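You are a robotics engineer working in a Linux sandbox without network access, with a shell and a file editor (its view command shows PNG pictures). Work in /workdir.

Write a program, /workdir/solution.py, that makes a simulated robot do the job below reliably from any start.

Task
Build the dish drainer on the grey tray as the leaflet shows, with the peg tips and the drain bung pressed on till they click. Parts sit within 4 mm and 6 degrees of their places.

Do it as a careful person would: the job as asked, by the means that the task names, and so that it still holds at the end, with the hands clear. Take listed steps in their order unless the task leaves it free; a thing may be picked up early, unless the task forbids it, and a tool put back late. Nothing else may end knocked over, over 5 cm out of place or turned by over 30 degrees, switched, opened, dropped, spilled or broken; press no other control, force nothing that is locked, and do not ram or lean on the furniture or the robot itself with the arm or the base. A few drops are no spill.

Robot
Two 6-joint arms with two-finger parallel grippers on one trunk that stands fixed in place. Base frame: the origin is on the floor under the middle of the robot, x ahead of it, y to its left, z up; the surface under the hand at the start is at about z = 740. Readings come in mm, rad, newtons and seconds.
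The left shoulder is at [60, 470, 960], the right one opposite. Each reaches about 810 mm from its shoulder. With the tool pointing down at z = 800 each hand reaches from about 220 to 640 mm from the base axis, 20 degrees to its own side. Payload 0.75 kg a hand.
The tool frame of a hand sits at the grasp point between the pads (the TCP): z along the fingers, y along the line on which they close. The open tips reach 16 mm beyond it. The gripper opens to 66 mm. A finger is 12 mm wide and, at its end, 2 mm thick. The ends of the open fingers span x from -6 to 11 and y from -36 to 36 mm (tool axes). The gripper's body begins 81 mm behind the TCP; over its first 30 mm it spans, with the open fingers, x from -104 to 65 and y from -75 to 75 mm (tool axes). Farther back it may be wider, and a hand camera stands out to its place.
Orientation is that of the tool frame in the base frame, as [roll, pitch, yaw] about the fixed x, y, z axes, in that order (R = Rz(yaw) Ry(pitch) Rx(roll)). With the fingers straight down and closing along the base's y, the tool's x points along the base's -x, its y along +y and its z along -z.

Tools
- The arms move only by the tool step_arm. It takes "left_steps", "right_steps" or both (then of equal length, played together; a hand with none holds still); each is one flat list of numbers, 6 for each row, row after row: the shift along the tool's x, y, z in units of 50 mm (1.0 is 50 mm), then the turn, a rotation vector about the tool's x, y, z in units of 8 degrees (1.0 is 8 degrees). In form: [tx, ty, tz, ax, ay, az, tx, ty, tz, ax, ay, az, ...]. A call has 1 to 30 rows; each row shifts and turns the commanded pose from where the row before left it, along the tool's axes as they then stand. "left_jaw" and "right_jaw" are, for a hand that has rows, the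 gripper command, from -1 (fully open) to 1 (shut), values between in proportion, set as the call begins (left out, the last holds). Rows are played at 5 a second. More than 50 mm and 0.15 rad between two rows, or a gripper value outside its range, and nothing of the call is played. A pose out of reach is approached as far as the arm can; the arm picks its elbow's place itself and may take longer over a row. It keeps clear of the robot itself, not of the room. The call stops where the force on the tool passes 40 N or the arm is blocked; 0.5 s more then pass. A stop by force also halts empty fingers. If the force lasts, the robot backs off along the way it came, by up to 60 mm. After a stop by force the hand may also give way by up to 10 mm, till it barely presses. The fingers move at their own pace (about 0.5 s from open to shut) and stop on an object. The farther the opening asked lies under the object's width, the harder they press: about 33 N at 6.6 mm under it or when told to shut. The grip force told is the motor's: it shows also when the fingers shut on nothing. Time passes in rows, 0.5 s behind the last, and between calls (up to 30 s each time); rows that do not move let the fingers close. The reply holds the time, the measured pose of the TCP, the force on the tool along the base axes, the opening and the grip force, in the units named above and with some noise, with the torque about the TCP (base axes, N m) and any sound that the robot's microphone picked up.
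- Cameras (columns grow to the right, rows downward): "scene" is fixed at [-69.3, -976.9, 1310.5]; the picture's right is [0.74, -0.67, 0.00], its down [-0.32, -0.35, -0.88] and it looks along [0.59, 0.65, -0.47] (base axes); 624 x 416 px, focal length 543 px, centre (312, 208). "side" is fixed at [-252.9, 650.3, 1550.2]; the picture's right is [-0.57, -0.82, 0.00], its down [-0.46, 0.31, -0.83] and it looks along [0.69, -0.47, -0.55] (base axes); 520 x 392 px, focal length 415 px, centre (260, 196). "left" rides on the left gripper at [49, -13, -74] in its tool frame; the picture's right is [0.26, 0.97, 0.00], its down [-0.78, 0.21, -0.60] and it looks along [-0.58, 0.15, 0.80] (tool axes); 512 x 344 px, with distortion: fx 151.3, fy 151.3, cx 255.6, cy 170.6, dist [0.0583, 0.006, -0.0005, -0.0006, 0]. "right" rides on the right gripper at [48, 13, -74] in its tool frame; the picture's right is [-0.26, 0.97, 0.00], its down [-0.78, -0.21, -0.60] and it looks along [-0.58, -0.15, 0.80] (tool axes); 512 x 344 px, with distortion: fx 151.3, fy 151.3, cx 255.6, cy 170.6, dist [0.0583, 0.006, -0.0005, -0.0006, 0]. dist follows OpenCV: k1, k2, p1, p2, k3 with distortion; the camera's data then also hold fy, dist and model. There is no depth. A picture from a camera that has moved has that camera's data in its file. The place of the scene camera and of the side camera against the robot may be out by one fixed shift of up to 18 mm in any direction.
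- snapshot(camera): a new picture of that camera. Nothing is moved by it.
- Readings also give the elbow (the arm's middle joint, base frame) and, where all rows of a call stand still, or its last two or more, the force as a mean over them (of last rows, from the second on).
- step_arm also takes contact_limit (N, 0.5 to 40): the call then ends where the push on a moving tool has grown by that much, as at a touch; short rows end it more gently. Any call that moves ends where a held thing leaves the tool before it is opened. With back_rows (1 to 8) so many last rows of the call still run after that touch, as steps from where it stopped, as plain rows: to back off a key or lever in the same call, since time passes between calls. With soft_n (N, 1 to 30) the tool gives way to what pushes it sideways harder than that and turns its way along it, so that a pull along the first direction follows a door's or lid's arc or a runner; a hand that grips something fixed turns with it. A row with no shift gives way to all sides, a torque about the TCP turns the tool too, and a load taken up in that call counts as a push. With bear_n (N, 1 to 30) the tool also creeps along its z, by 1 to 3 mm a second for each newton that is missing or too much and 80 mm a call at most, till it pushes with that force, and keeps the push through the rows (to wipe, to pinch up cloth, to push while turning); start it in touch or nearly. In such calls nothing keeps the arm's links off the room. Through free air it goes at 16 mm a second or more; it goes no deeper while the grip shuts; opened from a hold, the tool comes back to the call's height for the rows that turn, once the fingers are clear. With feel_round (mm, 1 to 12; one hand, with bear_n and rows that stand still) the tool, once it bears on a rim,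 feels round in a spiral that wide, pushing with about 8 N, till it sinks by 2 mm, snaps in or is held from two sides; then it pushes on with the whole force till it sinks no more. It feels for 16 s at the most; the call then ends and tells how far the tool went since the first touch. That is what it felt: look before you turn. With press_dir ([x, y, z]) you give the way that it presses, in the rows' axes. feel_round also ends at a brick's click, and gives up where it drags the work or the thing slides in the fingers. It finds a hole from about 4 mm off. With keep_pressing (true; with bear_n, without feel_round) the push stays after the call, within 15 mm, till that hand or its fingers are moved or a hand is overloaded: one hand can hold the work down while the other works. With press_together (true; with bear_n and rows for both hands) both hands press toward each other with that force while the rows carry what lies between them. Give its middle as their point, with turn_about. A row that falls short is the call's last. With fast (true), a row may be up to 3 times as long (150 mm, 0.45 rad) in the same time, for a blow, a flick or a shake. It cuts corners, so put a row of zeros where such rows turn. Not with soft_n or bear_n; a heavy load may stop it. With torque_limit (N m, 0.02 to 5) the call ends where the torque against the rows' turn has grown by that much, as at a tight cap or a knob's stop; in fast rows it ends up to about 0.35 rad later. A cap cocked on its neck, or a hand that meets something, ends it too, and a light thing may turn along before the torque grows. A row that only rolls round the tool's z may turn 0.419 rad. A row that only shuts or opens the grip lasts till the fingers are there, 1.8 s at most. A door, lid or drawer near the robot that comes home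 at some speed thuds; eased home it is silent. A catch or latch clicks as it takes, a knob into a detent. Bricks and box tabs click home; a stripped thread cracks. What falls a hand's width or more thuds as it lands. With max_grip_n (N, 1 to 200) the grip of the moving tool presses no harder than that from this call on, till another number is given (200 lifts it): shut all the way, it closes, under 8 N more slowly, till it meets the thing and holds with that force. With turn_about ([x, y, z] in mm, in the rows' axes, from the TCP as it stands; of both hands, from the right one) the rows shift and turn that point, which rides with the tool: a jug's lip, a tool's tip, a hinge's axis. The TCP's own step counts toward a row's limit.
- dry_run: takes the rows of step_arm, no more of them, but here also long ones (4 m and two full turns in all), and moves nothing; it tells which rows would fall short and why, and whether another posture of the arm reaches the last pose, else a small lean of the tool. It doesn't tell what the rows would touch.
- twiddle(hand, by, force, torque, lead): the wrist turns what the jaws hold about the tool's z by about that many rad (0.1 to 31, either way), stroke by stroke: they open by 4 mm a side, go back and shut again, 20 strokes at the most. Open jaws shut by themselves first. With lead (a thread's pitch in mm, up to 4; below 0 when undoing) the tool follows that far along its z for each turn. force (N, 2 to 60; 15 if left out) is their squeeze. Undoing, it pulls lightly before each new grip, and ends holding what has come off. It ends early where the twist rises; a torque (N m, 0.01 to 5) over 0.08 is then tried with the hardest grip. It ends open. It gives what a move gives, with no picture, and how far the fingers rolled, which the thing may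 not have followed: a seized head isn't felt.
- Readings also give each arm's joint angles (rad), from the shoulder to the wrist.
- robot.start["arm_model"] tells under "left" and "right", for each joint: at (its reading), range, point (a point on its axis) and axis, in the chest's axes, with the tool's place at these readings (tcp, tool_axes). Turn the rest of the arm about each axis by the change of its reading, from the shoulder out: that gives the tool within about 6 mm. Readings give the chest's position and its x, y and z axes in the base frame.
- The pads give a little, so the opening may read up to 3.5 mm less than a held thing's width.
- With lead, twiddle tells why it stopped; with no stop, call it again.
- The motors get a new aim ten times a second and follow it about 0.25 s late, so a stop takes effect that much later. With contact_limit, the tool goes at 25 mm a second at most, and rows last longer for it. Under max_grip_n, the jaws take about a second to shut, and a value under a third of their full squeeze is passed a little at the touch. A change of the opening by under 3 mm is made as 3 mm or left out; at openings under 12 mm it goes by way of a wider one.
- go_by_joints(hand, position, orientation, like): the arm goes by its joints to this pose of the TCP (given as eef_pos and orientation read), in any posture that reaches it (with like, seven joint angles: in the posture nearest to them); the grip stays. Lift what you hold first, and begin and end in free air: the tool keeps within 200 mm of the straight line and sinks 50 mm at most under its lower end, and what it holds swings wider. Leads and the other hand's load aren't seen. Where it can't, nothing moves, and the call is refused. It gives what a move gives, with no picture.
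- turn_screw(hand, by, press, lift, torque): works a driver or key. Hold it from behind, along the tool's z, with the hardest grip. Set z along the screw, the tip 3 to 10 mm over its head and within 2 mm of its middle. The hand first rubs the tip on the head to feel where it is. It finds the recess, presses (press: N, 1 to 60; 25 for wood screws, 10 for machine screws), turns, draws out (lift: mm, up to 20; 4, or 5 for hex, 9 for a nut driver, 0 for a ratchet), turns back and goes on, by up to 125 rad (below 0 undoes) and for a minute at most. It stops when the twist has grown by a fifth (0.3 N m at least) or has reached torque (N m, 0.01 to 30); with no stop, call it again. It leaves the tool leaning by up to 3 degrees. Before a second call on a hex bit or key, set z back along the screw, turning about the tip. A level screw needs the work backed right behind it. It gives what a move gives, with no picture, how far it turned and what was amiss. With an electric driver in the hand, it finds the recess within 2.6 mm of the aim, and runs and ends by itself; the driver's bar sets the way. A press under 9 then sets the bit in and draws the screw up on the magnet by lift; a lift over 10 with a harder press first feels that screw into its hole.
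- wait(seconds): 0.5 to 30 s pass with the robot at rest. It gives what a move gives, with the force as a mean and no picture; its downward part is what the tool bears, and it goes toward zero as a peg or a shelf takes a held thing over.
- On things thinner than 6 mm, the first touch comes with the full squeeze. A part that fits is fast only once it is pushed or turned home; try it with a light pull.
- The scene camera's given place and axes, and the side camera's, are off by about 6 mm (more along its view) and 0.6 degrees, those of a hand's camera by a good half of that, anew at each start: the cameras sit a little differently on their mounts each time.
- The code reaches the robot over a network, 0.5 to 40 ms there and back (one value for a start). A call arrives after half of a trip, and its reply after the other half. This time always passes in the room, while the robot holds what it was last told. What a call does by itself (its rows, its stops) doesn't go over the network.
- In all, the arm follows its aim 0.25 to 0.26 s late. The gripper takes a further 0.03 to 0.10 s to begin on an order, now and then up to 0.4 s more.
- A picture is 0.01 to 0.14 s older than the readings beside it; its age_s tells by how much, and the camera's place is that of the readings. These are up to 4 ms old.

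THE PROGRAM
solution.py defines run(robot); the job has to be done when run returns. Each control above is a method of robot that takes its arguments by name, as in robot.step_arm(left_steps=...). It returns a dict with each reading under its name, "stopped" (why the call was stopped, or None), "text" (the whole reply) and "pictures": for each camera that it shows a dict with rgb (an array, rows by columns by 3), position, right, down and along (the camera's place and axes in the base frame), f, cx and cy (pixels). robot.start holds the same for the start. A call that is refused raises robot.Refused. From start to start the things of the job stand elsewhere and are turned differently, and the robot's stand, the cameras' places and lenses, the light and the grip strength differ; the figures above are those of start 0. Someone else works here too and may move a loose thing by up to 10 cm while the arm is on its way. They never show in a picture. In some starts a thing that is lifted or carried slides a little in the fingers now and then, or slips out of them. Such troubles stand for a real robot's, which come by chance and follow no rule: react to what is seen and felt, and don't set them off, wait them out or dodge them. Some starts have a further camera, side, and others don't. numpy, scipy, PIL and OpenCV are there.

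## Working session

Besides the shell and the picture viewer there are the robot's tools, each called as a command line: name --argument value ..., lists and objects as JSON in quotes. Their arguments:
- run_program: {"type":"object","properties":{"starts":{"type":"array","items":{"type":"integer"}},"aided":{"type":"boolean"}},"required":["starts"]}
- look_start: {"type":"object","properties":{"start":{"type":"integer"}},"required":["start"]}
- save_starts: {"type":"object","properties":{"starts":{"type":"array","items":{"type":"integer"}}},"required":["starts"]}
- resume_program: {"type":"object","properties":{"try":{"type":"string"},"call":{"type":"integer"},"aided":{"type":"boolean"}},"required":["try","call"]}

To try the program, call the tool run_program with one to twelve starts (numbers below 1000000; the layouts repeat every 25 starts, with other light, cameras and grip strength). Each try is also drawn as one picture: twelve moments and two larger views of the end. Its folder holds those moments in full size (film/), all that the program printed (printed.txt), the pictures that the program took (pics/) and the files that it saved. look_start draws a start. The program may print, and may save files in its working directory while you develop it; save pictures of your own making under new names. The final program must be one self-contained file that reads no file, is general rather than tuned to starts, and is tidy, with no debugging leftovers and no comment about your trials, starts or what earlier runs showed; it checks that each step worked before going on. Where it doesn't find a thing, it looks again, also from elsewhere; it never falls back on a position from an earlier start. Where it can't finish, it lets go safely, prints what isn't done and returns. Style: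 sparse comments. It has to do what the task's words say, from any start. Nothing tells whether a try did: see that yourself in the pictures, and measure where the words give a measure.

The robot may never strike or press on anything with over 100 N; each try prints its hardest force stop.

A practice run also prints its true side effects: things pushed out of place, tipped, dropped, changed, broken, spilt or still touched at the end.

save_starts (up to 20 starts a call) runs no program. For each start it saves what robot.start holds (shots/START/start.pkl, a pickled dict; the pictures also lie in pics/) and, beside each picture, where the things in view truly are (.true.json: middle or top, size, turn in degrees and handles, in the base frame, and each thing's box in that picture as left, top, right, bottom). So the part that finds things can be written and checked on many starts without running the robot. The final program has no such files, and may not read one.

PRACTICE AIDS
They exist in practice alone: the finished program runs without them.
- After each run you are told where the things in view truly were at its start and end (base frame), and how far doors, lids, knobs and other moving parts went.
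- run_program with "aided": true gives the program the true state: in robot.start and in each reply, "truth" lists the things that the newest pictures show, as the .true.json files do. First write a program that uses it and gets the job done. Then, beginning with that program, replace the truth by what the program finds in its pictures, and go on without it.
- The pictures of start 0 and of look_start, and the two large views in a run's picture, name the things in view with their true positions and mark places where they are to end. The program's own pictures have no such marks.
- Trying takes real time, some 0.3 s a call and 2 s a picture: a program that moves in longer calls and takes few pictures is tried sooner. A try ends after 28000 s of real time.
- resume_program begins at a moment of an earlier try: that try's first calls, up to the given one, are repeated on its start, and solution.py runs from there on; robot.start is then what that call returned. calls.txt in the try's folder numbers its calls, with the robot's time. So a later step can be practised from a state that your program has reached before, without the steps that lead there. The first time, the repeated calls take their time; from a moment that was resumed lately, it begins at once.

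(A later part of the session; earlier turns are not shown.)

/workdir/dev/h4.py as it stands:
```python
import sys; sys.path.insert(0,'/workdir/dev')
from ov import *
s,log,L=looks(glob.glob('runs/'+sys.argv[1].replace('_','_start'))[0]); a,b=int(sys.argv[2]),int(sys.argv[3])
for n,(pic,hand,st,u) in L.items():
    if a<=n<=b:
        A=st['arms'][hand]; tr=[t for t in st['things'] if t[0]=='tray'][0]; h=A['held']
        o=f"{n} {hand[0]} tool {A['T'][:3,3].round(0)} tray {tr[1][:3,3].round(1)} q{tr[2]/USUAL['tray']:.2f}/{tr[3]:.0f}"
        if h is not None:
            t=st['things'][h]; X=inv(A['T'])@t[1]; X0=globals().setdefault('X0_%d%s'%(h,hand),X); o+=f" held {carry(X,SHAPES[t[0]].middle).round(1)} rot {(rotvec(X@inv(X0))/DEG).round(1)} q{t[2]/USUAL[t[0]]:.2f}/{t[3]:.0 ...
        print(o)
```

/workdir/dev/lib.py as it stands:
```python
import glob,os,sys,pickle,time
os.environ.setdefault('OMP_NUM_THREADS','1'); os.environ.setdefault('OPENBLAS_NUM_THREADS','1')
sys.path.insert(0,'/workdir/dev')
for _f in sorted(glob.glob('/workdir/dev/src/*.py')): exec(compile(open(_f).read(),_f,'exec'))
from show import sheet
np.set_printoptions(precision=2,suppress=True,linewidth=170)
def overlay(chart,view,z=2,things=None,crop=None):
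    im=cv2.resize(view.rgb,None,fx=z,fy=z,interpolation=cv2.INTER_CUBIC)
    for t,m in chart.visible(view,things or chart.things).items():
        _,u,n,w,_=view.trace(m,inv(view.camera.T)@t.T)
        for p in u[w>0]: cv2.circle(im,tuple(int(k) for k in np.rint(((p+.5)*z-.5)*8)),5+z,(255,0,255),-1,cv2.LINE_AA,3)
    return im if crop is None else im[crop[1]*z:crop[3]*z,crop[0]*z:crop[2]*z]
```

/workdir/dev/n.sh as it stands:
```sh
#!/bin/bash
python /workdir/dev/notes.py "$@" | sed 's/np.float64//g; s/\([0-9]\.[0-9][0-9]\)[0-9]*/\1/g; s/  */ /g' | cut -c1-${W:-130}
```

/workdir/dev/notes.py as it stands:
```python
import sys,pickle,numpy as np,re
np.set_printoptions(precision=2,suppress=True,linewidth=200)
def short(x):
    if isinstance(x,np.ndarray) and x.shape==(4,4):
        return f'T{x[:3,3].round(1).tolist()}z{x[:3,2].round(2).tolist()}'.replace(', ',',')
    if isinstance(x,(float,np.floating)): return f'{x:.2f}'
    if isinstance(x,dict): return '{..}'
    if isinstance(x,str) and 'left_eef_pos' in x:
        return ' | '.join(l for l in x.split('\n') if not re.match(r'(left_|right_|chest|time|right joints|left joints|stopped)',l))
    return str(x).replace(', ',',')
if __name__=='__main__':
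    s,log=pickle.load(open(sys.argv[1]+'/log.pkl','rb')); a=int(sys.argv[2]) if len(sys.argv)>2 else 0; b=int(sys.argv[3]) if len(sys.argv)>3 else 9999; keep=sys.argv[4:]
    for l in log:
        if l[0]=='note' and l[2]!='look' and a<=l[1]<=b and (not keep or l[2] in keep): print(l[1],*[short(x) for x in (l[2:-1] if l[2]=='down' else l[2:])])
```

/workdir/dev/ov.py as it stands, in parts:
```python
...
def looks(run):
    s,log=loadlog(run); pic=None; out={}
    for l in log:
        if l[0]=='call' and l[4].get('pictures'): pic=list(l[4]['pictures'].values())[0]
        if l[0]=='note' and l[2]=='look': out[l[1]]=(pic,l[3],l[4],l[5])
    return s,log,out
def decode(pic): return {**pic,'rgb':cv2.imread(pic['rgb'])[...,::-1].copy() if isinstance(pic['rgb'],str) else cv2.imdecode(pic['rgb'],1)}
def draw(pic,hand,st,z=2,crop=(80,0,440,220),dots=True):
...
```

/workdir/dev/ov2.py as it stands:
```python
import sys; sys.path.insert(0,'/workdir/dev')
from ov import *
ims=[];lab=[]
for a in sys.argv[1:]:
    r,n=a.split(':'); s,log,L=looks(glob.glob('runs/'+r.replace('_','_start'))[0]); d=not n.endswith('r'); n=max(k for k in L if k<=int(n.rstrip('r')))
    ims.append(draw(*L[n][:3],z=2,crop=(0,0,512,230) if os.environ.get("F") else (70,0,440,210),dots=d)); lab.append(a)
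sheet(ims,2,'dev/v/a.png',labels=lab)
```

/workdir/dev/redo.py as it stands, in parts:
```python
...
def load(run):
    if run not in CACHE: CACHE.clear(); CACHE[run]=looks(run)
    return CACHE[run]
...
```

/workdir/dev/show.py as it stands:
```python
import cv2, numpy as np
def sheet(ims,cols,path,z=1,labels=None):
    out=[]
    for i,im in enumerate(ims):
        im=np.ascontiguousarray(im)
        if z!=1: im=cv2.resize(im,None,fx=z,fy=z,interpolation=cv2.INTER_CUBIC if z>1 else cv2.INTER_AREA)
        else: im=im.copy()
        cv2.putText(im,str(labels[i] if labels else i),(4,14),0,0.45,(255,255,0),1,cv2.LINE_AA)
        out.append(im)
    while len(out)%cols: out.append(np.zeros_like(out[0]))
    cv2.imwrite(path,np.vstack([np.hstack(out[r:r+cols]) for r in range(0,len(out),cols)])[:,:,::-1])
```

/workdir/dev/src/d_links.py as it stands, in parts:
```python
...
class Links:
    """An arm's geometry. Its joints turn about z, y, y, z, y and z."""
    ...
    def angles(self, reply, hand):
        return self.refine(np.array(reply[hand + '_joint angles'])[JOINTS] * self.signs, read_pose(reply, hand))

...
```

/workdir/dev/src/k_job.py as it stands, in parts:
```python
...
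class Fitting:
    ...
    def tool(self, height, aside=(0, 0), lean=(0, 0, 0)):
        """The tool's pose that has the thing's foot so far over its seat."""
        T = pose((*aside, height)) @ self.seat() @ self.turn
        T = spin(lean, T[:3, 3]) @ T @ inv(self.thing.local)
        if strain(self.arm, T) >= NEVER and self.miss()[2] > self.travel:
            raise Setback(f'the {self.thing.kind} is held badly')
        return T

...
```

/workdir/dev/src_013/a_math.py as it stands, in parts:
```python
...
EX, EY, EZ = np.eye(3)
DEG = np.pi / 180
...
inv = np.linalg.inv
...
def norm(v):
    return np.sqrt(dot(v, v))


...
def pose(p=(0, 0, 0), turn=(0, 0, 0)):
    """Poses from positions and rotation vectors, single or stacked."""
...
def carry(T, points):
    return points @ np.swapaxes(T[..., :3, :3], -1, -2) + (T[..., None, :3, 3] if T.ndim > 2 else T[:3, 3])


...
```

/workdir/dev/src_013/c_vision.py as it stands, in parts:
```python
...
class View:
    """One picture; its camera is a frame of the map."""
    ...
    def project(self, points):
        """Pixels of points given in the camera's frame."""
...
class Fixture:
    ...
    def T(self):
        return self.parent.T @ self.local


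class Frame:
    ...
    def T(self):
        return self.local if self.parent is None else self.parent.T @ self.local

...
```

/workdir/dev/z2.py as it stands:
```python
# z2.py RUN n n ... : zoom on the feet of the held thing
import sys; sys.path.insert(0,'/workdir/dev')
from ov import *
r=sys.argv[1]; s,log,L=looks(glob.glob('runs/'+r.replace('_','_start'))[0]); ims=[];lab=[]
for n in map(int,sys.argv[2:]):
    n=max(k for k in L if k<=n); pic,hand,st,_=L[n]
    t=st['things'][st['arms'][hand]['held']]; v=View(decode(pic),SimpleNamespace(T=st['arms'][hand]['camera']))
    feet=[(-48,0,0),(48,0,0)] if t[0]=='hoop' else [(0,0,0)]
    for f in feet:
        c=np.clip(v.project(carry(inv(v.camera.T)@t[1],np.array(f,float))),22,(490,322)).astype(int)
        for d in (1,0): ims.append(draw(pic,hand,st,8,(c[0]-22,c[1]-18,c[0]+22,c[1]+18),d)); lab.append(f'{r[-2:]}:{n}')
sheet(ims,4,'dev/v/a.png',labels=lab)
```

```bash
cd /workdir; cat > dev/h18.py <<'E'
# hoop fits: estimated miss of both feet (hoop frame, near foot first) at each stop
import sys; sys.path.insert(0,'/workdir/dev')
from lib import *
for run in sys.argv[1:]:
    s,log=pickle.load(open(run+'/log.pkl','rb')); cur=None; LK={h:Links(s,h) for h in('left','right')}
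    for l in log:
        if l[0]=='call' and 'left_width' in l[4]: rep=l[4]
        if l[0]!='note': continue
        if l[2]=='look': st=l[4]
        if l[2]=='plan': cur=l[3]=='hoop' and 'passing' not in l[4]; arm=l[4]['arm']; tries=[]
        if l[2]=='near' and cur: tries.append([])
        if l[2]=='down' and cur and tries:
            A=st['arms'][arm]; T=LK[arm].tool(LK[arm].angles(rep,arm)+A['bias'])@inv(A['T'])@st['things'][A['held']][1]
            cam=(inv(T)@A['camera'])[:3,3]; f=np.sign(cam[0]); T=T@pose(turn=EZ*np.pi*(f<0)); cam=cam*[f,f,1]
            holes=np.vstack([carry(t[1],np.array([(x,0,22.) for x in range(-85,86,34)])) for t in st['things'] if t[0]=='hoop rail'])
            feet=carry(T,np.array([(48,0,0.),(-48,0,0)])); e=np.array([(p-holes[np.argmin(norm(holes[:,:2]-p[:2]))])@T[:3,:3] for p in feet])
            tries[-1].append((l[4][2],e,T[2,:2]/DEG))
        if l[2] in('released','setback') and cur:
            if tries and tries[-1]:
                t=tries[-1]; k=[x for x in t if x[0]<16]
                fm=lambda x:f"z{x[0]:5.1f} x{x[1][:,0].mean():5.1f} near{x[1][0,1]:5.1f} far{x[1][1,1]:5.1f} dz{x[1][0,2]-x[1][1,2]:5.1f}"
                print(run[-2:],l[1],arm[0],cam.round(0),len(tries),l[2][:3],'first',fm(t[0]),*(['| in',fm(k[0]),'|',fm(k[-1])] if k else []))
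            cur=None
E
python dev/h18.py runs/014_start* | cut -c1-200
```

```text
03 218 r [ 49.  38. 174.] 1 set first z 19.2 x  0.3 near -0.4 far  0.0 dz -0.4 | in z 15.3 x  0.4 near -0.5 far -0.0 dz -0.2 | z  0.7 x  0.2 near -1.3 far -1.0 dz -0.6
03 319 l [103. -18. 162.] 8 rel first z 20.1 x -1.1 near  1.4 far  1.4 dz -0.6 | in z 13.4 x -2.7 near  0.7 far  0.8 dz -0.8 | z  0.2 x -2.6 near  0.8 far  0.7 dz -0.7
03 351 r [ 50.  39. 173.] 1 rel first z 18.4 x  0.7 near -0.5 far -0.4 dz -0.1 | in z 15.5 x  0.6 near -0.6 far -0.5 dz  0.1 | z  1.1 x  0.4 near -1.9 far -2.2 dz  0.2
03 381 r [ 68.  42. 175.] 1 rel first z 19.5 x  0.7 near  0.3 far  0.2 dz -0.0 | in z 15.7 x  0.9 near  0.8 far  0.4 dz  0.2 | z  0.4 x  0.4 near -0.2 far -0.9 dz  0.0
03 436 r [ 45.  58. 162.] 1 rel first z 19.7 x  0.8 near -0.2 far -0.3 dz  0.1 | in z 12.4 x  1.0 near  0.4 far  0.1 dz  0.0 | z -0.4 x  0.9 near  0.0 far  0.0 dz  0.2
03 489 r [ 49.  54. 159.] 1 rel first z 19.4 x  1.2 near  0.2 far  0.5 dz  0.7 | in z 12.5 x  1.2 near  0.4 far  0.6 dz  0.5 | z  0.2 x  0.8 near  0.1 far  0.4 dz  0.5
03 579 r [ 60.  34. 170.] 5 rel first z 19.5 x  0.3 near  1.6 far  2.0 dz  0.3 | in z 16.0 x  0.7 near  1.6 far  1.7 dz  0.6 | z -0.6 x  0.4 near  0.7 far  0.7 dz  0.6
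06 213 r [104. -29. 151.] 2 rel first z 16.3 x -0.4 near -2.1 far -2.5 dz  0.0 | in z 11.8 x -0.9 near -0.5 far -1.1 dz  0.3 | z  0.1 x -1.5 near -0.5 far -1.4 dz  0.0
06 287 r [103. -28. 158.] 4 rel first z 19.8 x -2.2 near -0.4 far -0.2 dz -0.1 | in z 13.4 x -2.6 near -0.6 far -0.6 dz -0.1 | z -0.1 x -2.6 near -1.0 far -1.1 dz -0.1
06 376 l [ 82.  54. 132.] 8 set first z 21.7 x -3.0 near -1.0 far -0.2 dz -0.6
06 417 r [ 17. -67. 175.] 1 rel first z 18.9 x  0.1 near -1.4 far -0.9 dz  0.3 | in z 12.3 x -0.4 near -1.1 far -0.8 dz  0.4 | z  0.6 x -0.6 near -0.8 far -0.6 dz  0.4
06 500 l [ 79.  53. 131.] 8 set first z 22.8 x -1.8 near -0.3 far -0.4 dz -0.4
06 543 r [ 16. -68. 175.] 1 rel first z 17.6 x  0.8 near -1.1 far -0.9 dz  0.8 | in z 15.9 x  0.1 near -0.4 far -0.5 dz  0.7 | z  0.4 x  0.1 near -0.0 far -0.2 dz  0.6
06 628 l [ 85.  51. 150.] 6 rel first z 20.1 x -0.8 near -1.9 far -2.0 dz -0.3 | in z 13.4 x -0.5 near -1.8 far -2.0 dz -0.4 | z  0.8 x -0.3 near -2.5 far -2.7 dz -0.4
06 680 l [ 79.  52. 155.] 4 rel first z 17.4 x -0.1 near -1.8 far -2.0 dz  0.6 | in z 14.5 x -0.0 near -2.0 far -2.2 dz  0.8 | z  1.6 x -1.4 near -2.6 far -2.9 dz  0.0
08 211 l [ 36.  39. 185.] 1 rel first z 19.4 x -0.1 near  0.5 far -0.0 dz -0.2 | in z 12.7 x -0.0 near  1.2 far  0.8 dz -0.2 | z  4.7 x  0.9 near -1.9 far -2.3 dz  0.7
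08 242 l [ 77. -16. 184.] 1 rel first z 19.7 x -1.1 near -0.3 far -0.4 dz -0.3 | in z 13.2 x -0.8 near  0.3 far  0.2 dz -0.3 | z  0.9 x -0.9 near  0.5 far  0.3 dz -0.5
08 350 r [ 98. -20. 143.] 8 set first z 19.7 x -0.5 near  1.4 far  1.3 dz -0.4
08 525 r [ 28. -43. 180.] 3 rel first z 19.7 x  1.2 near -0.7 far -0.7 dz  0.5 | in z 13.1 x  0.8 near -0.7 far -0.8 dz  0.4 | z  0.1 x  0.7 near -0.3 far -0.8 dz  0.6
08 599 r [ 95. -17. 165.] 4 rel first z 18.9 x -1.5 near  0.3 far  0.3 dz -0.8 | in z 12.6 x -1.2 near  0.3 far  0.3 dz -0.8 | z -0.2 x -1.0 near  0.3 far  0.1 dz -0.9
08 687 r [ 83. -39. 167.] 1 rel first z 16.6 x  0.7 near  2.7 far  2.7 dz -0.5 | in z 11.0 x  0.7 near  2.6 far  2.6 dz -0.4 | z -0.1 x -0.7 near  0.1 far  0.2 dz -0.7
08 743 r [ 80. -39. 167.] 1 rel first z 18.2 x  0.6 near  1.5 far  1.5 dz -0.5 | in z 15.4 x  0.6 near  1.5 far  1.5 dz -0.5 | z -0.5 x  0.4 near  0.6 far  0.8 dz -0.5
10 345 r [ 65.  35. 171.] 1 rel first z 19.8 x -0.9 near -0.2 far  0.0 dz -1.3 | in z 12.7 x  0.9 near -0.9 far -1.1 dz -0.8 | z  0.6 x  0.8 near -1.4 far -2.0 dz -0.8
10 377 r [ 65.  38. 171.] 1 rel first z 18.5 x  0.6 near -0.5 far -0.7 dz -1.0 | in z 15.6 x  0.5 near -0.7 far -0.9 dz -1.0 | z  1.7 x -0.3 near -2.2 far -2.0 dz -1.6
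10 409 r [ 66.  36. 170.] 1 rel first z 18.3 x  0.5 near -0.0 far  0.3 dz -0.8 | in z 15.9 x  0.4 near -0.4 far -0.4 dz -0.9 | z  1.2 x -0.1 near -1.1 far -1.0 dz -1.0
10 463 r [ 47.  48. 155.] 1 rel first z 19.1 x  0.7 near -0.2 far  0.2 dz -0.4 | in z 15.8 x  0.8 near  0.0 far  0.1 dz -0.5 | z  1.3 x  0.7 near -1.3 far -0.5 dz -0.2
10 593 r [ 49.  56. 133.] 8 set first z 21.7 x -2.6 near -0.8 far -0.8 dz -1.2
10 679 r [ 47.  56. 127.] 8 set first z 21.3 x -3.7 near -1.5 far -1.9 dz -0.6
10 804 r [ 83. -53. 132.] 8 set first z 23.0 x  0.6 near  2.9 far  3.5 dz -0.1
10 863 r [ 30. -37. 183.] 1 rel first z 18.5 x  1.3 near  0.3 far -0.0 dz  0.1 | in z 13.3 x  0.8 near  0.2 far -0.3 dz  0.3 | z  1.5 x -0.1 near -0.9 far -1.3 dz -0.3
10 915 r [ 47.  32. 171.] 1 rel first z 19.1 x  0.6 near -0.4 far -0.2 dz -0.5 | in z 15.9 x  1.0 near -0.4 far -0.1 dz -0.1 | z  0.5 x  0.7 near -1.3 far -1.7 dz -0.1
12 222 r [ 26. -45. 200.] 1 rel first z 19.4 x  0.6 near  0.5 far  0.4 dz -0.1 | in z 13.2 x  0.8 near  0.5 far  0.1 dz -0.1 | z  1.5 x  0.2 near  0.1 far -0.3 dz -0.4
12 254 r [ 33. -44. 196.] 1 rel first z 18.7 x -0.0 near  0.4 far  0.3 dz -0.3 | in z 15.9 x -0.1 near  0.2 far  0.1 dz -0.3 | z  0.7 x -0.8 near  0.3 far -0.1 dz -0.8
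12 286 r [ 57.  40. 178.] 1 rel first z 18.6 x  1.3 near  0.7 far  0.4 dz -0.4 | in z 15.1 x  1.1 near  0.4 far -0.2 dz -0.5 | z  0.4 x -0.6 near -2.0 far -2.1 dz -0.7
12 318 r [ 75.  40. 178.] 1 rel first z 19.0 x  0.5 near -0.7 far -0.2 dz -0.1 | in z 12.7 x  0.3 near -1.1 far -0.4 dz -0.1 | z -0.2 x -0.1 near -0.8 far -0.9 dz -0.4
12 350 r [ 74.  44. 179.] 1 rel first z 19.5 x  0.4 near  0.1 far  0.2 dz -0.2 | in z 12.8 x  0.3 near  0.4 far  0.6 dz -0.4 | z  0.4 x -0.2 near -1.0 far -1.4 dz -1.0
12 414 r [106. -42. 146.] 1 rel first z 19.3 x -0.6 near  0.2 far  0.3 dz  0.4 | in z 13.2 x -0.1 near  0.5 far  0.5 dz  0.6 | z  0.0 x -0.0 near  0.3 far  0.8 dz  0.8
18 184 r [ 45.  35. 172.] 2 rel first z 19.0 x  1.2 near  0.0 far -0.1 dz  0.2 | in z 12.3 x  0.6 near -0.6 far -0.7 dz  0.2 | z  0.1 x  0.5 near -0.6 far -0.7 dz  0.1
18 261 r [ 54.  34. 166.] 5 rel first z 18.9 x -0.4 near  0.7 far  0.7 dz -0.1 | in z 15.2 x  0.2 near  0.5 far  0.4 dz  0.3 | z -0.2 x -0.6 near -0.0 far  0.0 dz  0.2
18 294 r [ 43.  59. 158.] 1 rel first z 16.2 x  1.7 near -0.6 far -0.9 dz  0.4 | in z 10.0 x  1.6 near -0.4 far -0.9 dz  0.4 | z  0.9 x  0.8 near -1.4 far -1.2 dz  0.5
18 343 r [ 44.  51. 154.] 1 rel first z 19.0 x  0.1 near -0.5 far -0.4 dz  0.3 | in z 12.3 x  0.1 near -1.0 far -1.0 dz  0.2 | z  2.1 x -0.1 near -1.4 far -0.9 dz  0.1
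18 392 r [ 78.  22. 157.] 1 rel first z 20.1 x -0.7 near -0.5 far -0.5 dz -0.3 | in z 13.1 x -0.8 near -0.6 far -0.5 dz -0.2 | z  2.3 x -1.6 near -1.3 far -1.1 dz -0.3
18 488 r [ 45.  36. 168.] 5 rel first z 19.1 x -0.0 near  0.4 far  0.6 dz  0.1 | in z 15.4 x -0.5 near  0.4 far  0.5 dz  0.1 | z -0.0 x -0.5 near  0.3 far  0.4 dz -0.1
21 203 l [ 65. -14. 179.] 1 rel first z 16.7 x  1.0 near -1.8 far -1.7 dz  0.8 | in z 11.5 x -0.1 near -1.6 far -1.4 dz  0.8 | z  0.2 x -1.5 near  0.4 far  0.0 dz  0.3
21 240 l [ 64. -13. 178.] 1 rel first z 16.3 x -0.5 near -1.2 far -1.4 dz  0.3 | in z 12.4 x -0.7 near -0.7 far -1.0 dz  0.1 | z  0.8 x -1.1 near  0.2 far  0.1 dz -0.0
21 289 r [ 69.  32. 173.] 1 rel first z 19.8 x  0.4 near -0.4 far -0.7 dz  0.5 | in z 12.6 x  0.7 near -0.1 far -0.4 dz  0.6 | z  0.3 x  0.1 near -0.7 far -1.3 dz  0.6
21 342 r [ 69.  33. 172.] 1 rel first z 19.5 x  0.4 near -0.3 far -0.7 dz  0.3 | in z 13.5 x  0.5 near -0.7 far -1.0 dz  0.2 | z  0.6 x  0.2 near -1.0 far -1.3 dz  0.3
21 394 r [ 69.  32. 172.] 1 rel first z 18.0 x  0.9 near  0.5 far  0.3 dz  0.4 | in z 13.6 x  1.9 near  1.2 far  0.6 dz  0.7 | z  0.1 x  0.2 near -1.0 far -1.5 dz  0.7
21 503 r [101. -48. 100.] 8 set first z 22.8 x  1.1 near  2.9 far  3.2 dz -0.1
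21 583 r [ 95. -56. 104.] 8 set first z 23.4 x -1.2 near  3.8 far  4.4 dz -0.7
21 690 r [106. -46. 125.] 6 rel first z 19.8 x -1.7 near -0.9 far -1.1 dz -0.3 | in z 13.2 x -1.6 near -0.7 far -0.8 dz -0.2 | z -0.4 x -1.9 near -0.8 far -0.9 dz -0.2
23 205 r [ 31.  60. 166.] 1 rel first z 18.9 x  1.0 near -0.9 far -1.1 dz -0.3 | in z 14.2 x  1.4 near -0.1 far -0.3 dz  0.0 | z  0.8 x  1.4 near -0.3 far -0.5 dz  0.4
23 317 r [ 36.  65. 143.] 8 set first z 21.7 x -0.8 near -1.4 far -0.9 dz  0.9
23 383 r [ 43.  63. 136.] 8 set first z 22.3 x -4.2 near -3.6 far -3.4 dz  0.1
23 444 r [ 28.  60. 167.] 1 rel first z 19.2 x  0.8 near -0.7 far -0.4 dz  0.5 | in z 12.9 x  0.4 near -0.8 far -0.6 dz  0.1 | z -0.2 x  0.5 near -0.9 far -0.6 dz  0.1
23 507 r [ 66.  31. 172.] 2 rel first z 19.7 x  0.5 near  0.2 far -0.3 dz -0.1 | in z 12.8 x  0.5 near -0.3 far -0.8 dz  0.1 | z  0.2 x  0.5 near -0.2 far -0.4 dz  0.0
23 562 r [ 67.  31. 172.] 1 rel first z 19.8 x  0.5 near -0.6 far -0.9 dz  0.5 | in z 13.0 x  0.6 near -0.5 far -0.4 dz  0.1 | z -0.1 x  0.2 near -1.3 far -1.4 dz -0.2
23 617 r [ 67.  31. 170.] 1 rel first z 20.0 x  0.7 near  0.0 far -0.2 dz  0.4 | in z 12.9 x  0.0 near -0.4 far -0.4 dz  0.4 | z  0.3 x  0.1 near -0.0 far -0.3 dz  0.3
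23 667 r [ 66.  31. 172.] 1 rel first z 18.4 x  0.3 near -0.5 far -0.6 dz  0.0 | in z 15.3 x  0.5 near -0.6 far -0.8 dz  0.2 | z  0.0 x -0.2 near -1.2 far -0.8 dz -0.2
```

```bash
cd /workdir; python - <<'E'
import json,glob,pickle
f=sorted(glob.glob('shots/7/pics/*.true.json'))[0]; d=json.load(open(f)); print(f); print(json.dumps(d)[:1500])
s,log=pickle.load(open('runs/006_start7/log.pkl','rb'))
for l in log:
    if l[0]=='pic': print(str(l[4])[:900]); break
E
```

```text
shots/7/pics/000_left.true.json
{"time_s": 0.0, "things": [{"name": "drainer tray", "centre": [470.0, -260.0, 761.0], "size": [320.0, 220.0, 22.0], "yaw": -90.0, "tilt": 0, "foot_top_z": [750.0, 772.0], "box": [-54, -18, 147, 138]}, {"name": "hoop rail", "centre": [516.0, -471.0, 761.0], "size": [230.0, 22.0, 22.0], "yaw": 176.0, "tilt": 0, "foot_top_z": [750.0, 772.0]}, {"name": "hoop rail", "centre": [470.0, -521.0, 761.0], "size": [230.0, 22.0, 22.0], "yaw": 0.0, "tilt": 0, "foot_top_z": [750.0, 772.0]}, {"name": "peg rail", "centre": [470.0, -579.0, 762.0], "size": [260.0, 26.0, 24.0], "yaw": 0.0, "tilt": 0, "foot_top_z": [750.0, 774.0]}, {"name": "plate hoop", "centre": [556.0, 135.0, 800.0], "size": [6.0, 103.0, 91.0], "yaw": -90.0, "tilt": 0, "foot_top_z": [754.0, 845.0], "box": [242, 159, 253, 204]}, {"name": "plate hoop", "centre": [556.0, 101.0, 800.0], "size": [6.0, 103.0, 91.0], "yaw": -90.0, "tilt": 0, "foot_top_z": [754.0, 845.0], "box": [229, 156, 240, 202]}, {"name": "plate hoop", "centre": [556.0, 67.0, 800.0], "size": [6.0, 103.0, 91.0], "yaw": -90.0, "tilt": 0, "foot_top_z": [754.0, 845.0], "box": [215, 153, 225, 199]}, {"name": "plate hoop", "centre": [556.0, 33.0, 800.0], "size": [6.0, 103.0, 91.0], "yaw": -90.0, "tilt": 0, "foot_top_z": [754.0, 845.0], "box": [200, 151, 211, 198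]}, {"name": "plate hoop", "centre": [556.0, -1.0, 800.0], "size": [6.0, 103.0, 91.0], "yaw": -90.0, "tilt": 0, "foot_top_z": [754.0, 845.0], "box": [184, 177, 195, 196]}, {"name": "plate hoop", "centre": [556.0
[{'name': 'drainer tray', 'centre': [470.0, -260.0, 761.0], 'size': [320.0, 220.0, 22.0], 'yaw': -90.0, 'tilt': 0, 'foot_top_z': [750.0, 772.0]}, {'name': 'hoop rail', 'centre': [516.0, -471.0, 761.0], 'size': [230.0, 22.0, 22.0], 'yaw': 176.0, 'tilt': 0, 'foot_top_z': [750.0, 772.0]}, {'name': 'hoop rail', 'centre': [470.0, -521.0, 761.0], 'size': [230.0, 22.0, 22.0], 'yaw': 0.0, 'tilt': 0, 'foot_top_z': [750.0, 772.0]}, {'name': 'peg rail', 'centre': [470.0, -579.0, 762.0], 'size': [260.0, 26.0, 24.0], 'yaw': 0.0, 'tilt': 0, 'foot_top_z': [750.0, 774.0]}, {'name': 'plate hoop', 'centre': [556.0, 135.0, 800.0], 'size': [6.0, 103.0, 91.0], 'yaw': -90.0, 'tilt': 0, 'foot_top_z': [754.0, 845.0]}, {'name': 'plate hoop', 'centre': [556.0, 101.0, 800.0], 'size': [6.0, 103.0, 91.0], 'yaw': -90.0, 'tilt': 0, 'foot_top_z': [754.0, 845.0]}, {'name': 'plate hoop', 'centre': [556.0, 67.0, 800.0], '
```

```bash
cd /workdir; cp -r dev/src dev/src_014; python dev/h4.py 014_110 515 593; dev/n.sh runs/014_start110 520 593 plan near down | cut -c1-110;  python dev/z2.py 014_110 544 550; cp dev/v/a.png dev/v/b.png; python dev/ov2.py 014_110:544 014_110:544r
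```

```text
525 r tool [ 465. -289.  873.] tray [ 478.3 -264.1  747. ] q0.45/28 held [ 22.5 -38.7  25.3] rot [-0.  0.  0.] q0.90/121
540 r tool [ 468. -288.  872.] tray [ 478.4 -263.9  747. ] q0.76/26 held [ 22.7 -38.7  23.9] rot [ 1.3 -0.3  0.6] q0.94/120
555 r tool [ 467. -290.  872.] tray [ 478.9 -263.9  747. ] q0.84/25 held [ 22.8 -38.7  22.8] rot [ 2.3 -0.4  1. ] q0.94/120
562 r tool [ 467. -287.  871.] tray [ 479.4 -263.7  747. ] q0.89/26 held [ 22.9 -38.7  22.6] rot [ 2.4 -0.3  1.1] q0.83/120
575 r tool [ 466. -287.  872.] tray [ 479.4 -263.8  747. ] q0.65/25 held [ 22.2 -39.4  21.2] rot [ 3.9 -0.6  0.1] q0.92/120
588 r tool [ 470. -287.  871.] tray [ 479.5 -263.9  747. ] q0.54/18 held [ 22.2 -39.5  21.3] rot [ 4.  -0.5  0.1] q0.96/120
520 down 16.50 [-0.52 0.53 17.86] [-0.8 -0.6 4.3]
521 down 13.00 [ 0.08 1.76 17.52] [-1.8 -0.2 8.4]
533 near [-1.09 -1.17] [-1.47 -0.52 23.95] 0.88
534 down 19.50 [-3.47 -0.83 18.32] [ 1.1 -0.7 2. ]
535 down 16.50 [-2.39 -0.01 17.88] [-2.6 0.5 6.6]
536 down 13.00 [-1.82 1.28 17.76] [-4.5 -0.1 9.9]
548 near [1.09 1.17] [ 0.24 1.09 24.34] 0.91
549 down 19.50 [ 1.39 1.24 18.38] [-6.7 0.2 1.9]
550 down 16.50 [ 2.46 1.41 17.95] [-7.2 0.3 4.3]
551 down 13.00 [ 4.04 3.25 17.63] [-7.4 -0.5 8. ]
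557 near [ 0.47 -1.53] [ 0.57 -1.21 24.98] 0.92
558 down 19.50 [ 0.11 -0.34 19.51] [-6. 0.1 3.4]
559 down 16.50 [ 1.09 0.44 18.72] [-5.1 -0.2 4. ]
568 near [-0.47 1.53] [-0.59 1.53 24.08] 0.81
569 down 19.50 [-1.22 1.79 18.84] [-5.7 0.6 1.2]
570 down 16.50 [ 0.06 2.47 18.36] [-7.3 -0.1 5.3]
571 down 13.00 [ 0.91 4.34 17.83] [-8.4 -0.4 8.8]
583 near [-1.56 0.36] [-1.81 -0.02 23.23] 0.89
584 down 19.50 [-1.61 0.36 20.42] [-5.9 0.5 2.7]
585 down 16.50 [-0.88 1.04 18.9 ] [-6.7 0.4 5.2]
592 near [ 1.56 -0.36] [ 1.12 -0.3 23.99] 0.94
593 down 19.50 [ 2.41 0.85 21.73] [-3.2 -0.8 2. ]
```

View /workdir/dev/v/a.png

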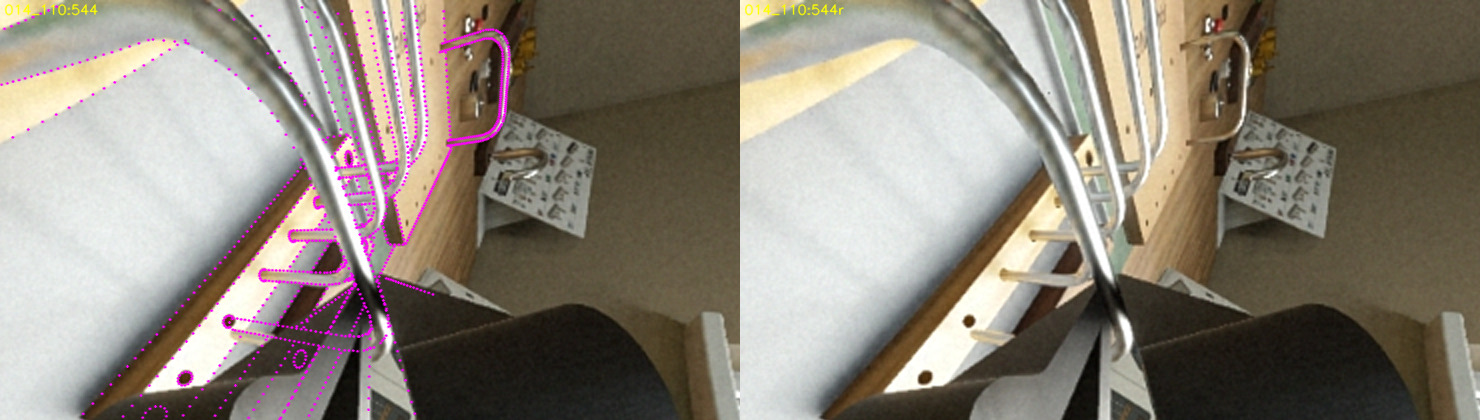

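View /workdir/dev/v/b.png

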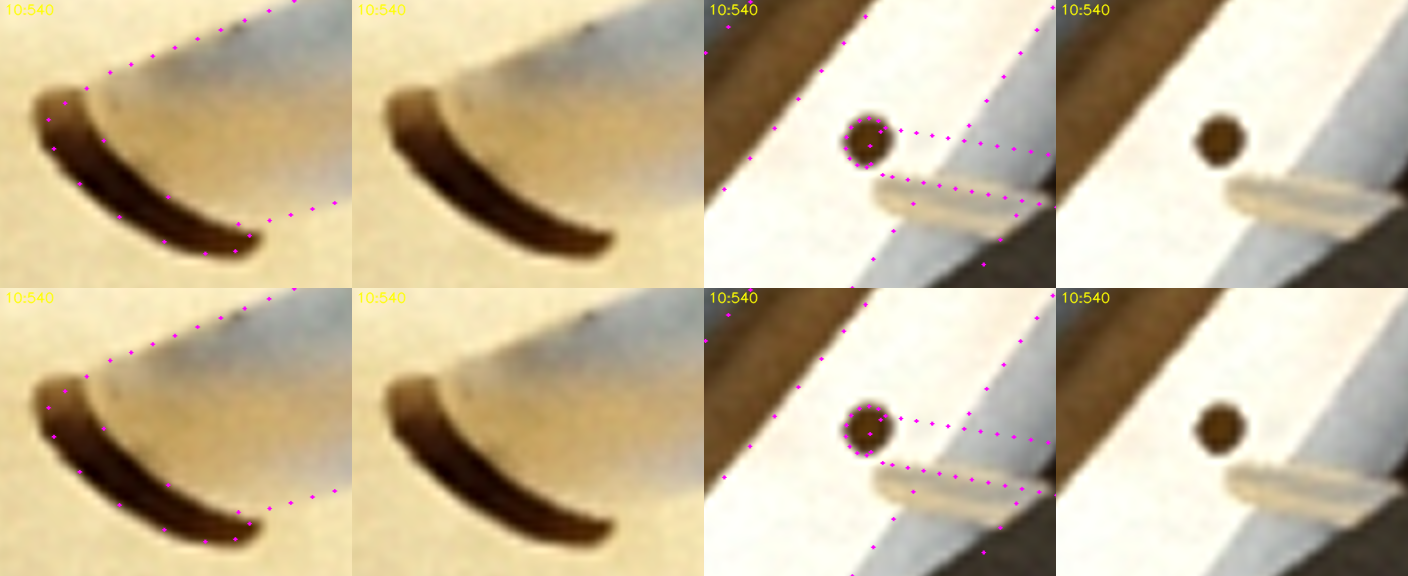

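```bash
cd /workdir; cat > dev/z8.py <<'E'
# z8.py RUN:n ... : first hover look of the hoop fit that ended at call n; overview + both feet
import sys; sys.path.insert(0,'/workdir/dev')
from ov import *
rows=[]
for a in sys.argv[1:]:
    r,n=a.split(':'); n=int(n); s,log,L=looks(glob.glob('runs/'+r.replace('_','_start'))[0])
    p=max(l[1] for l in log if l[0]=='note' and l[2]=='plan' and l[1]<n); k=min(l[1] for l in log if l[0]=='note' and l[2]=='near' and l[1]>p)
    n=max(j for j in L if j<=k); pic,hand,st,_=L[n]
    t=st['things'][st['arms'][hand]['held']]; v=View(decode(pic),SimpleNamespace(T=st['arms'][hand]['camera']))
    im=[cv2.resize(draw(pic,hand,st,1,(0,0,512,260),0),None,fx=1,fy=1)]
    cv2.putText(im[0],f'{a} @{n}',(4,14),0,.5,(255,255,0),1)
    for f in sorted([(-48,0,6),(48,0,6)],key=lambda f:norm(carry(inv(v.camera.T)@t[1],np.array(f,float)))):
        c=np.clip(v.project(carry(inv(v.camera.T)@t[1],np.array(f,float))),26,(486,318)).astype(int)
        for d in (1,0): im.append(draw(pic,hand,st,5,(c[0]-26,c[1]-26,c[0]+26,c[1]+26),d))
    rows.append(np.hstack(im))
cv2.imwrite('dev/v/a.png',np.vstack(rows)[...,::-1])
E
python dev/z8.py 014_123:317 014_123:383 014_121:503 014_118:488 014_103:579; cp dev/v/a.png dev/v/b.png;  python dev/z8.py 014_108:350 014_103:319 014_106:628 014_110:804 014_118:261
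```

```text
(no output)
```

View /workdir/dev/v/b.png

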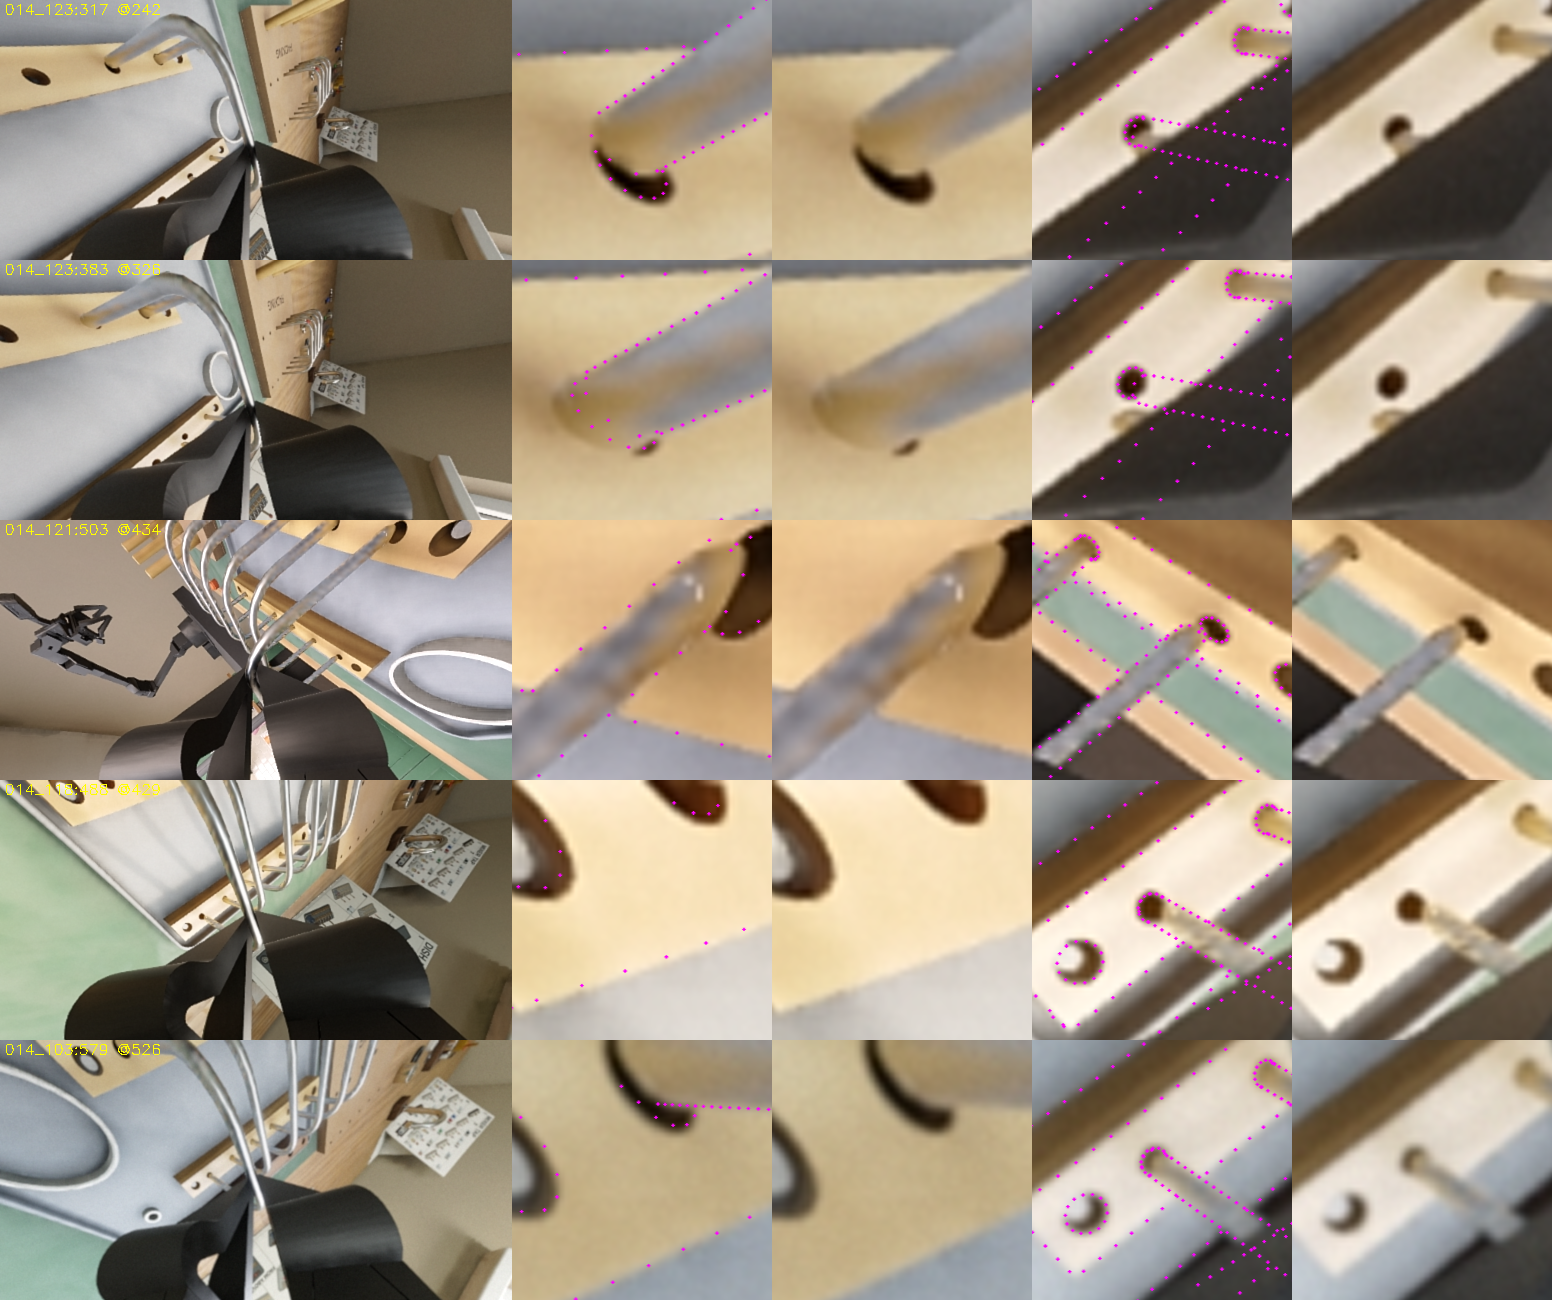

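View /workdir/dev/v/a.png

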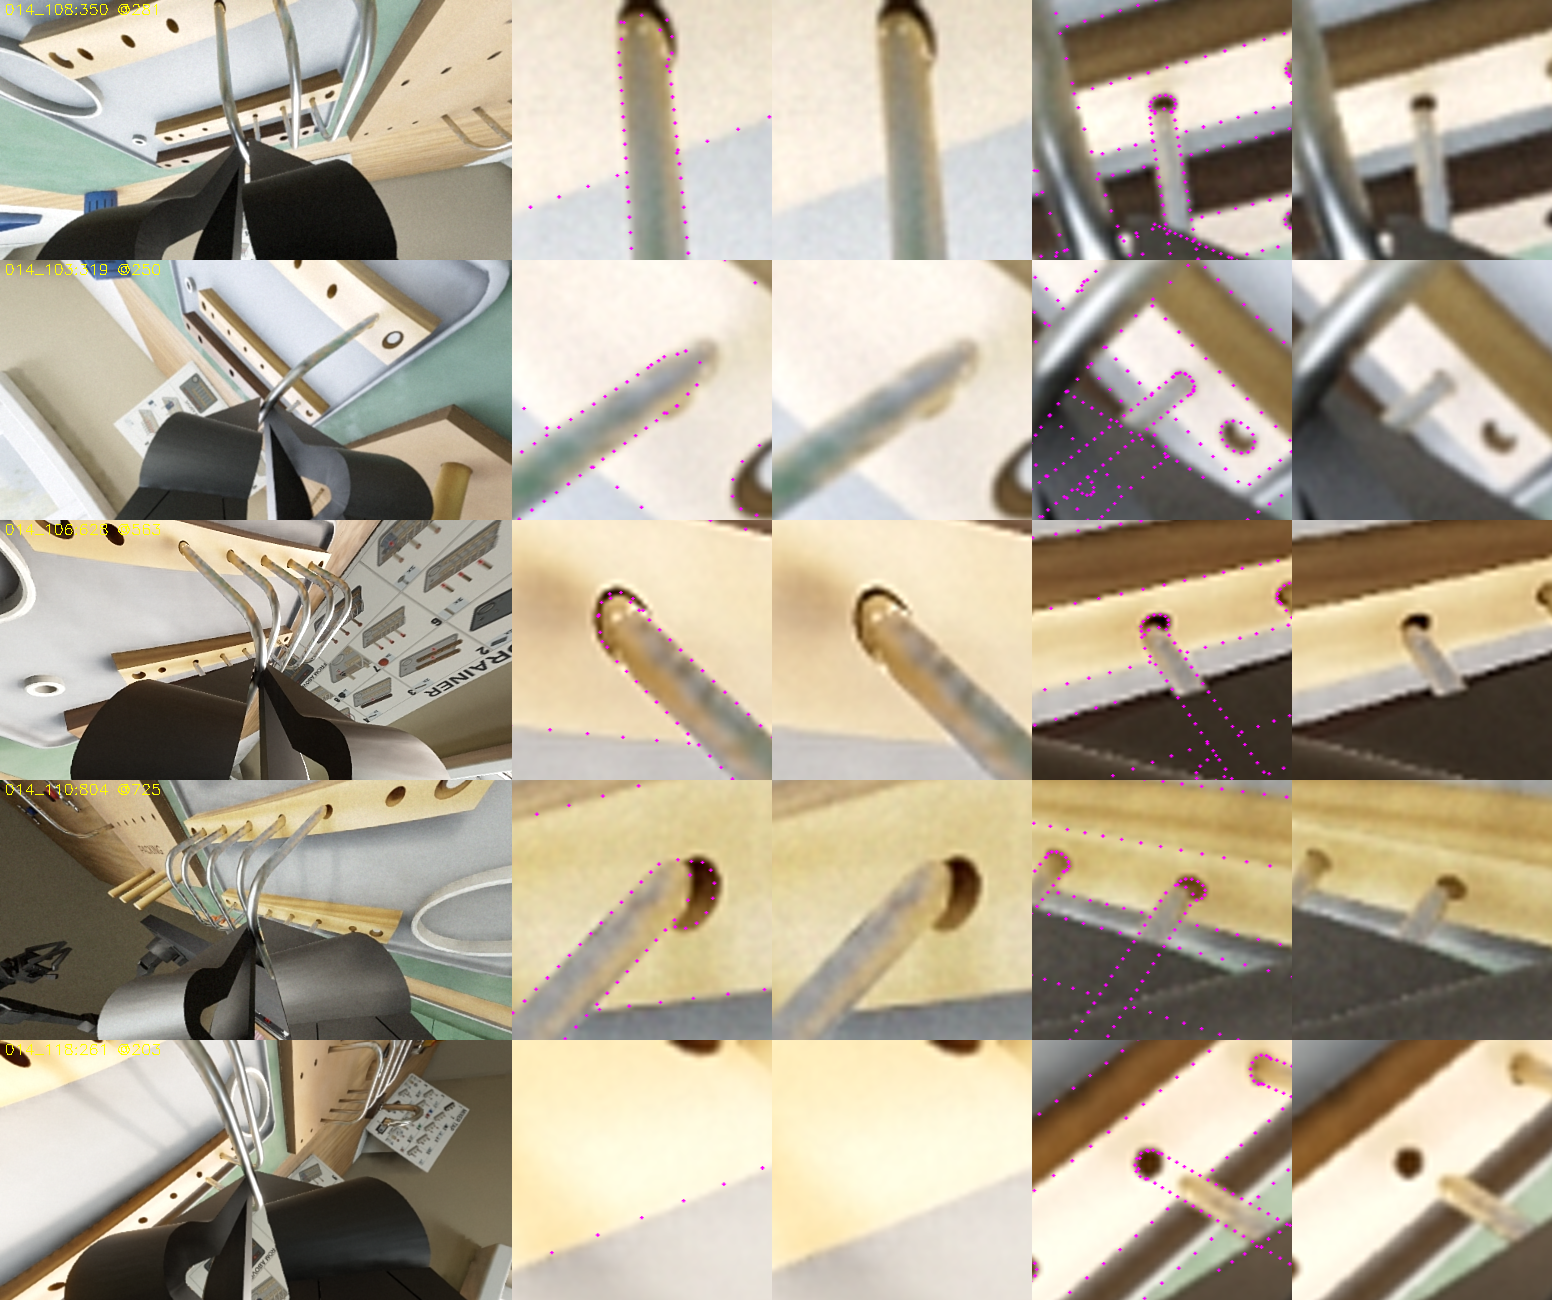

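```bash
cd /workdir; dev/n.sh runs/014_start118 660 760 plan near down setback| cut -c1-120; python dev/h4.py 014_118 660 760; cat dev/z3.py
```

```text
669 near [-1.45 0.68] [-2.71 0.7 11.22] 0.88
670 down 9.00 [-0.76 -0.46 11.48] [-1. 3.9 2.4]
675 near [ 1.45 -0.68] [ 1.53 -1.01 13.6 ] 0.89
676 down 9.00 [ 2.07 -2.43 13.66] [-0.2 -1. 0.6]
685 near [-1.31 -0.91] [-1. -0.61 14.68] 0.90
686 down 9.00 [-0.4 -1.3 11.27] [-1.5 5.5 3.6]
697 near [1.31 0.91] [ 1. 0.72 14.13] 0.90
698 down 9.00 [ 1.64 0.49 10.91] [-2.1 8.1 4.6]
699 down 6.00 [ 1.96 0.43 10.4 ] [-1.5 6.9 5. ]
704 near [-0.14 1.59] [-0.04 1.51 14.2 ] 0.89
705 down 9.00 [ 0.92 1.49 11.2 ] [-1.1 6.3 3.3]
706 down 6.00 [ 0.83 0.78 10.53] [-2. 7. 4.5]
711 near [ 0.14 -1.59] [ 0.52 -1.69 13.31] 0.90
712 down 9.00 [ 1.27 -2.13 13.19] [-2.1 7.4 2.9]
712 setback the tip did not go in
716 plan tip {..}
725 near [0. 0.] [ 0.19 -0.09 2.67] 0.55
726 down -0.50 [ 0.5 -0.07 2.76] [-7.4 6. 6.9]
731 near [0. 0.] [ 0.36 -0.05 3.52] 0.55
732 down -0.50 [0.46 0.05 3.52] [-3.4 3.5 6.3]
732 setback the tip did not go in
736 plan tip {..}
743 near [0. 0.] [-0.25 0.19 3.73] 0.52
744 down -0.50 [ 0.16 -0.09 3.63] [-2.9 0. 8.8]
749 near [0. 0.] [ 0.21 -0.03 3.41] 0.46
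750 down -0.50 [ 0.53 -0.13 3.31] [-0.7 -2.5 13.5]
750 setback the tip did not go in
754 plan tip {..}
661 l tool [ 351. -158.  891.] tray [ 441.  -249.6  753.1] q0.99/132 held [-0.3 -0.1 10.3] rot [-0. -0. -0.] q0.95/34
673 l tool [ 355. -158.  892.] tray [ 441.1 -249.5  753.1] q1.04/133 held [-0.2 -0.2 10.2] rot [-0.  -0.1  0. ] q0.97/33
679 l tool [ 352. -158.  891.] tray [ 441.  -249.5  753.1] q0.98/133 held [-0.2 -0.2 10.2] rot [-0.  -0.1  0.1] q0.98/32
689 l tool [ 354. -156.  891.] tray [ 441.2 -249.6  753.1] q1.02/132 held [-0.2 -0.2 10.2] rot [-0.  -0.1  0.1] q0.98/32
702 l tool [ 353. -156.  891.] tray [ 441.2 -249.5  753.1] q1.01/132 held [-0.2 -0.3 10.1] rot [-0.  -0.1  0.1] q0.97/32
709 l tool [ 353. -159.  892.] tray [ 441.1 -249.5  753.1] q1.02/133 held [-0.2 -0.3 10.1] rot [-0.  -0.2  0.1] q0.98/32
718 l tool [475. 112. 862.] tray [ 441.8 -250.   753. ] q1.10/41 held [-0.1 -0.4 10.3] rot [-0.  -0.2  0.1] q0.57/32
720 l tool [472. 110. 807.] tray [ 442.  -250.2  753. ] q1.23/19 held [-0.1 -0.4 10.4] rot [-0.  -0.2  0.1] q0.54/33
723 l tool [473. 110. 800.] tray [ 442.  -250.2  753. ] q0.05/23 held [-0.1 -0.4 10.4] rot [-0.  -0.2  0. ] q0.60/32
729 l tool [473. 109. 800.] tray [ 442.2 -250.1  753. ] q1.00/23 held [-0.  -0.4 10.4] rot [-0.  -0.1  0. ] q0.60/33
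738 l tool [473. 111. 804.] tray [ 442.2 -250.7  753. ] q1.26/10 held [-0.  -0.4 10.5] rot [-0.  -0.1 -0. ] q0.52/33
741 l tool [474. 109. 801.] tray [ 442.4 -250.7  753. ] q0.97/11 held [ 0.  -0.4 10.5] rot [-0.  -0.1 -0. ] q0.56/33
747 l tool [473. 109. 799.] tray [ 442.3 -250.7  753. ] q1.22/10 held [ 0.  -0.5 10.5] rot [-0.  -0.1 -0. ] q0.50/33
756 l tool [472. 111. 805.] tray [ 442.2 -251.   753. ] q1.29/12 held [ 0.  -0.5 10.5] rot [-0.  -0.1 -0. ] q0.53/33
759 l tool [473. 109. 801.] tray [ 442.2 -250.9  753. ] q0.95/11 held [ 0.  -0.5 10.6] rot [-0.  -0.1 -0. ] q0.49/33
# z3.py RUN:n ... : zoom on a held small thing, fixed crop
import sys; sys.path.insert(0,'/workdir/dev')
from ov import *
ims=[];lab=[]
for a in sys.argv[1:]:
    r,n=a.split(':'); s,log,L=looks(glob.glob('runs/'+r.replace('_','_start'))[0]); n=max(k for k in L if k<=int(n)); pic,hand,st,_=L[n]
    A=st['arms'][hand]; v=View(decode(pic),SimpleNamespace(T=A['camera']))
    c=v.project(carry(inv(v.camera.T)@A['T'],np.array([0,0,16.]))).astype(int)
    for d in (1,0):
        im=draw(pic,hand,st,6,(c[0]-29,c[1]-32,c[0]+29,c[1]+28),d)
        ims.append(im if d else (255*(im/255.)**float(os.environ.get('G',.6))).astype(np.uint8)); lab.append(f'{r[-2:]}:{n}')
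sheet(ims,4,'dev/v/a.png',labels=lab)
```

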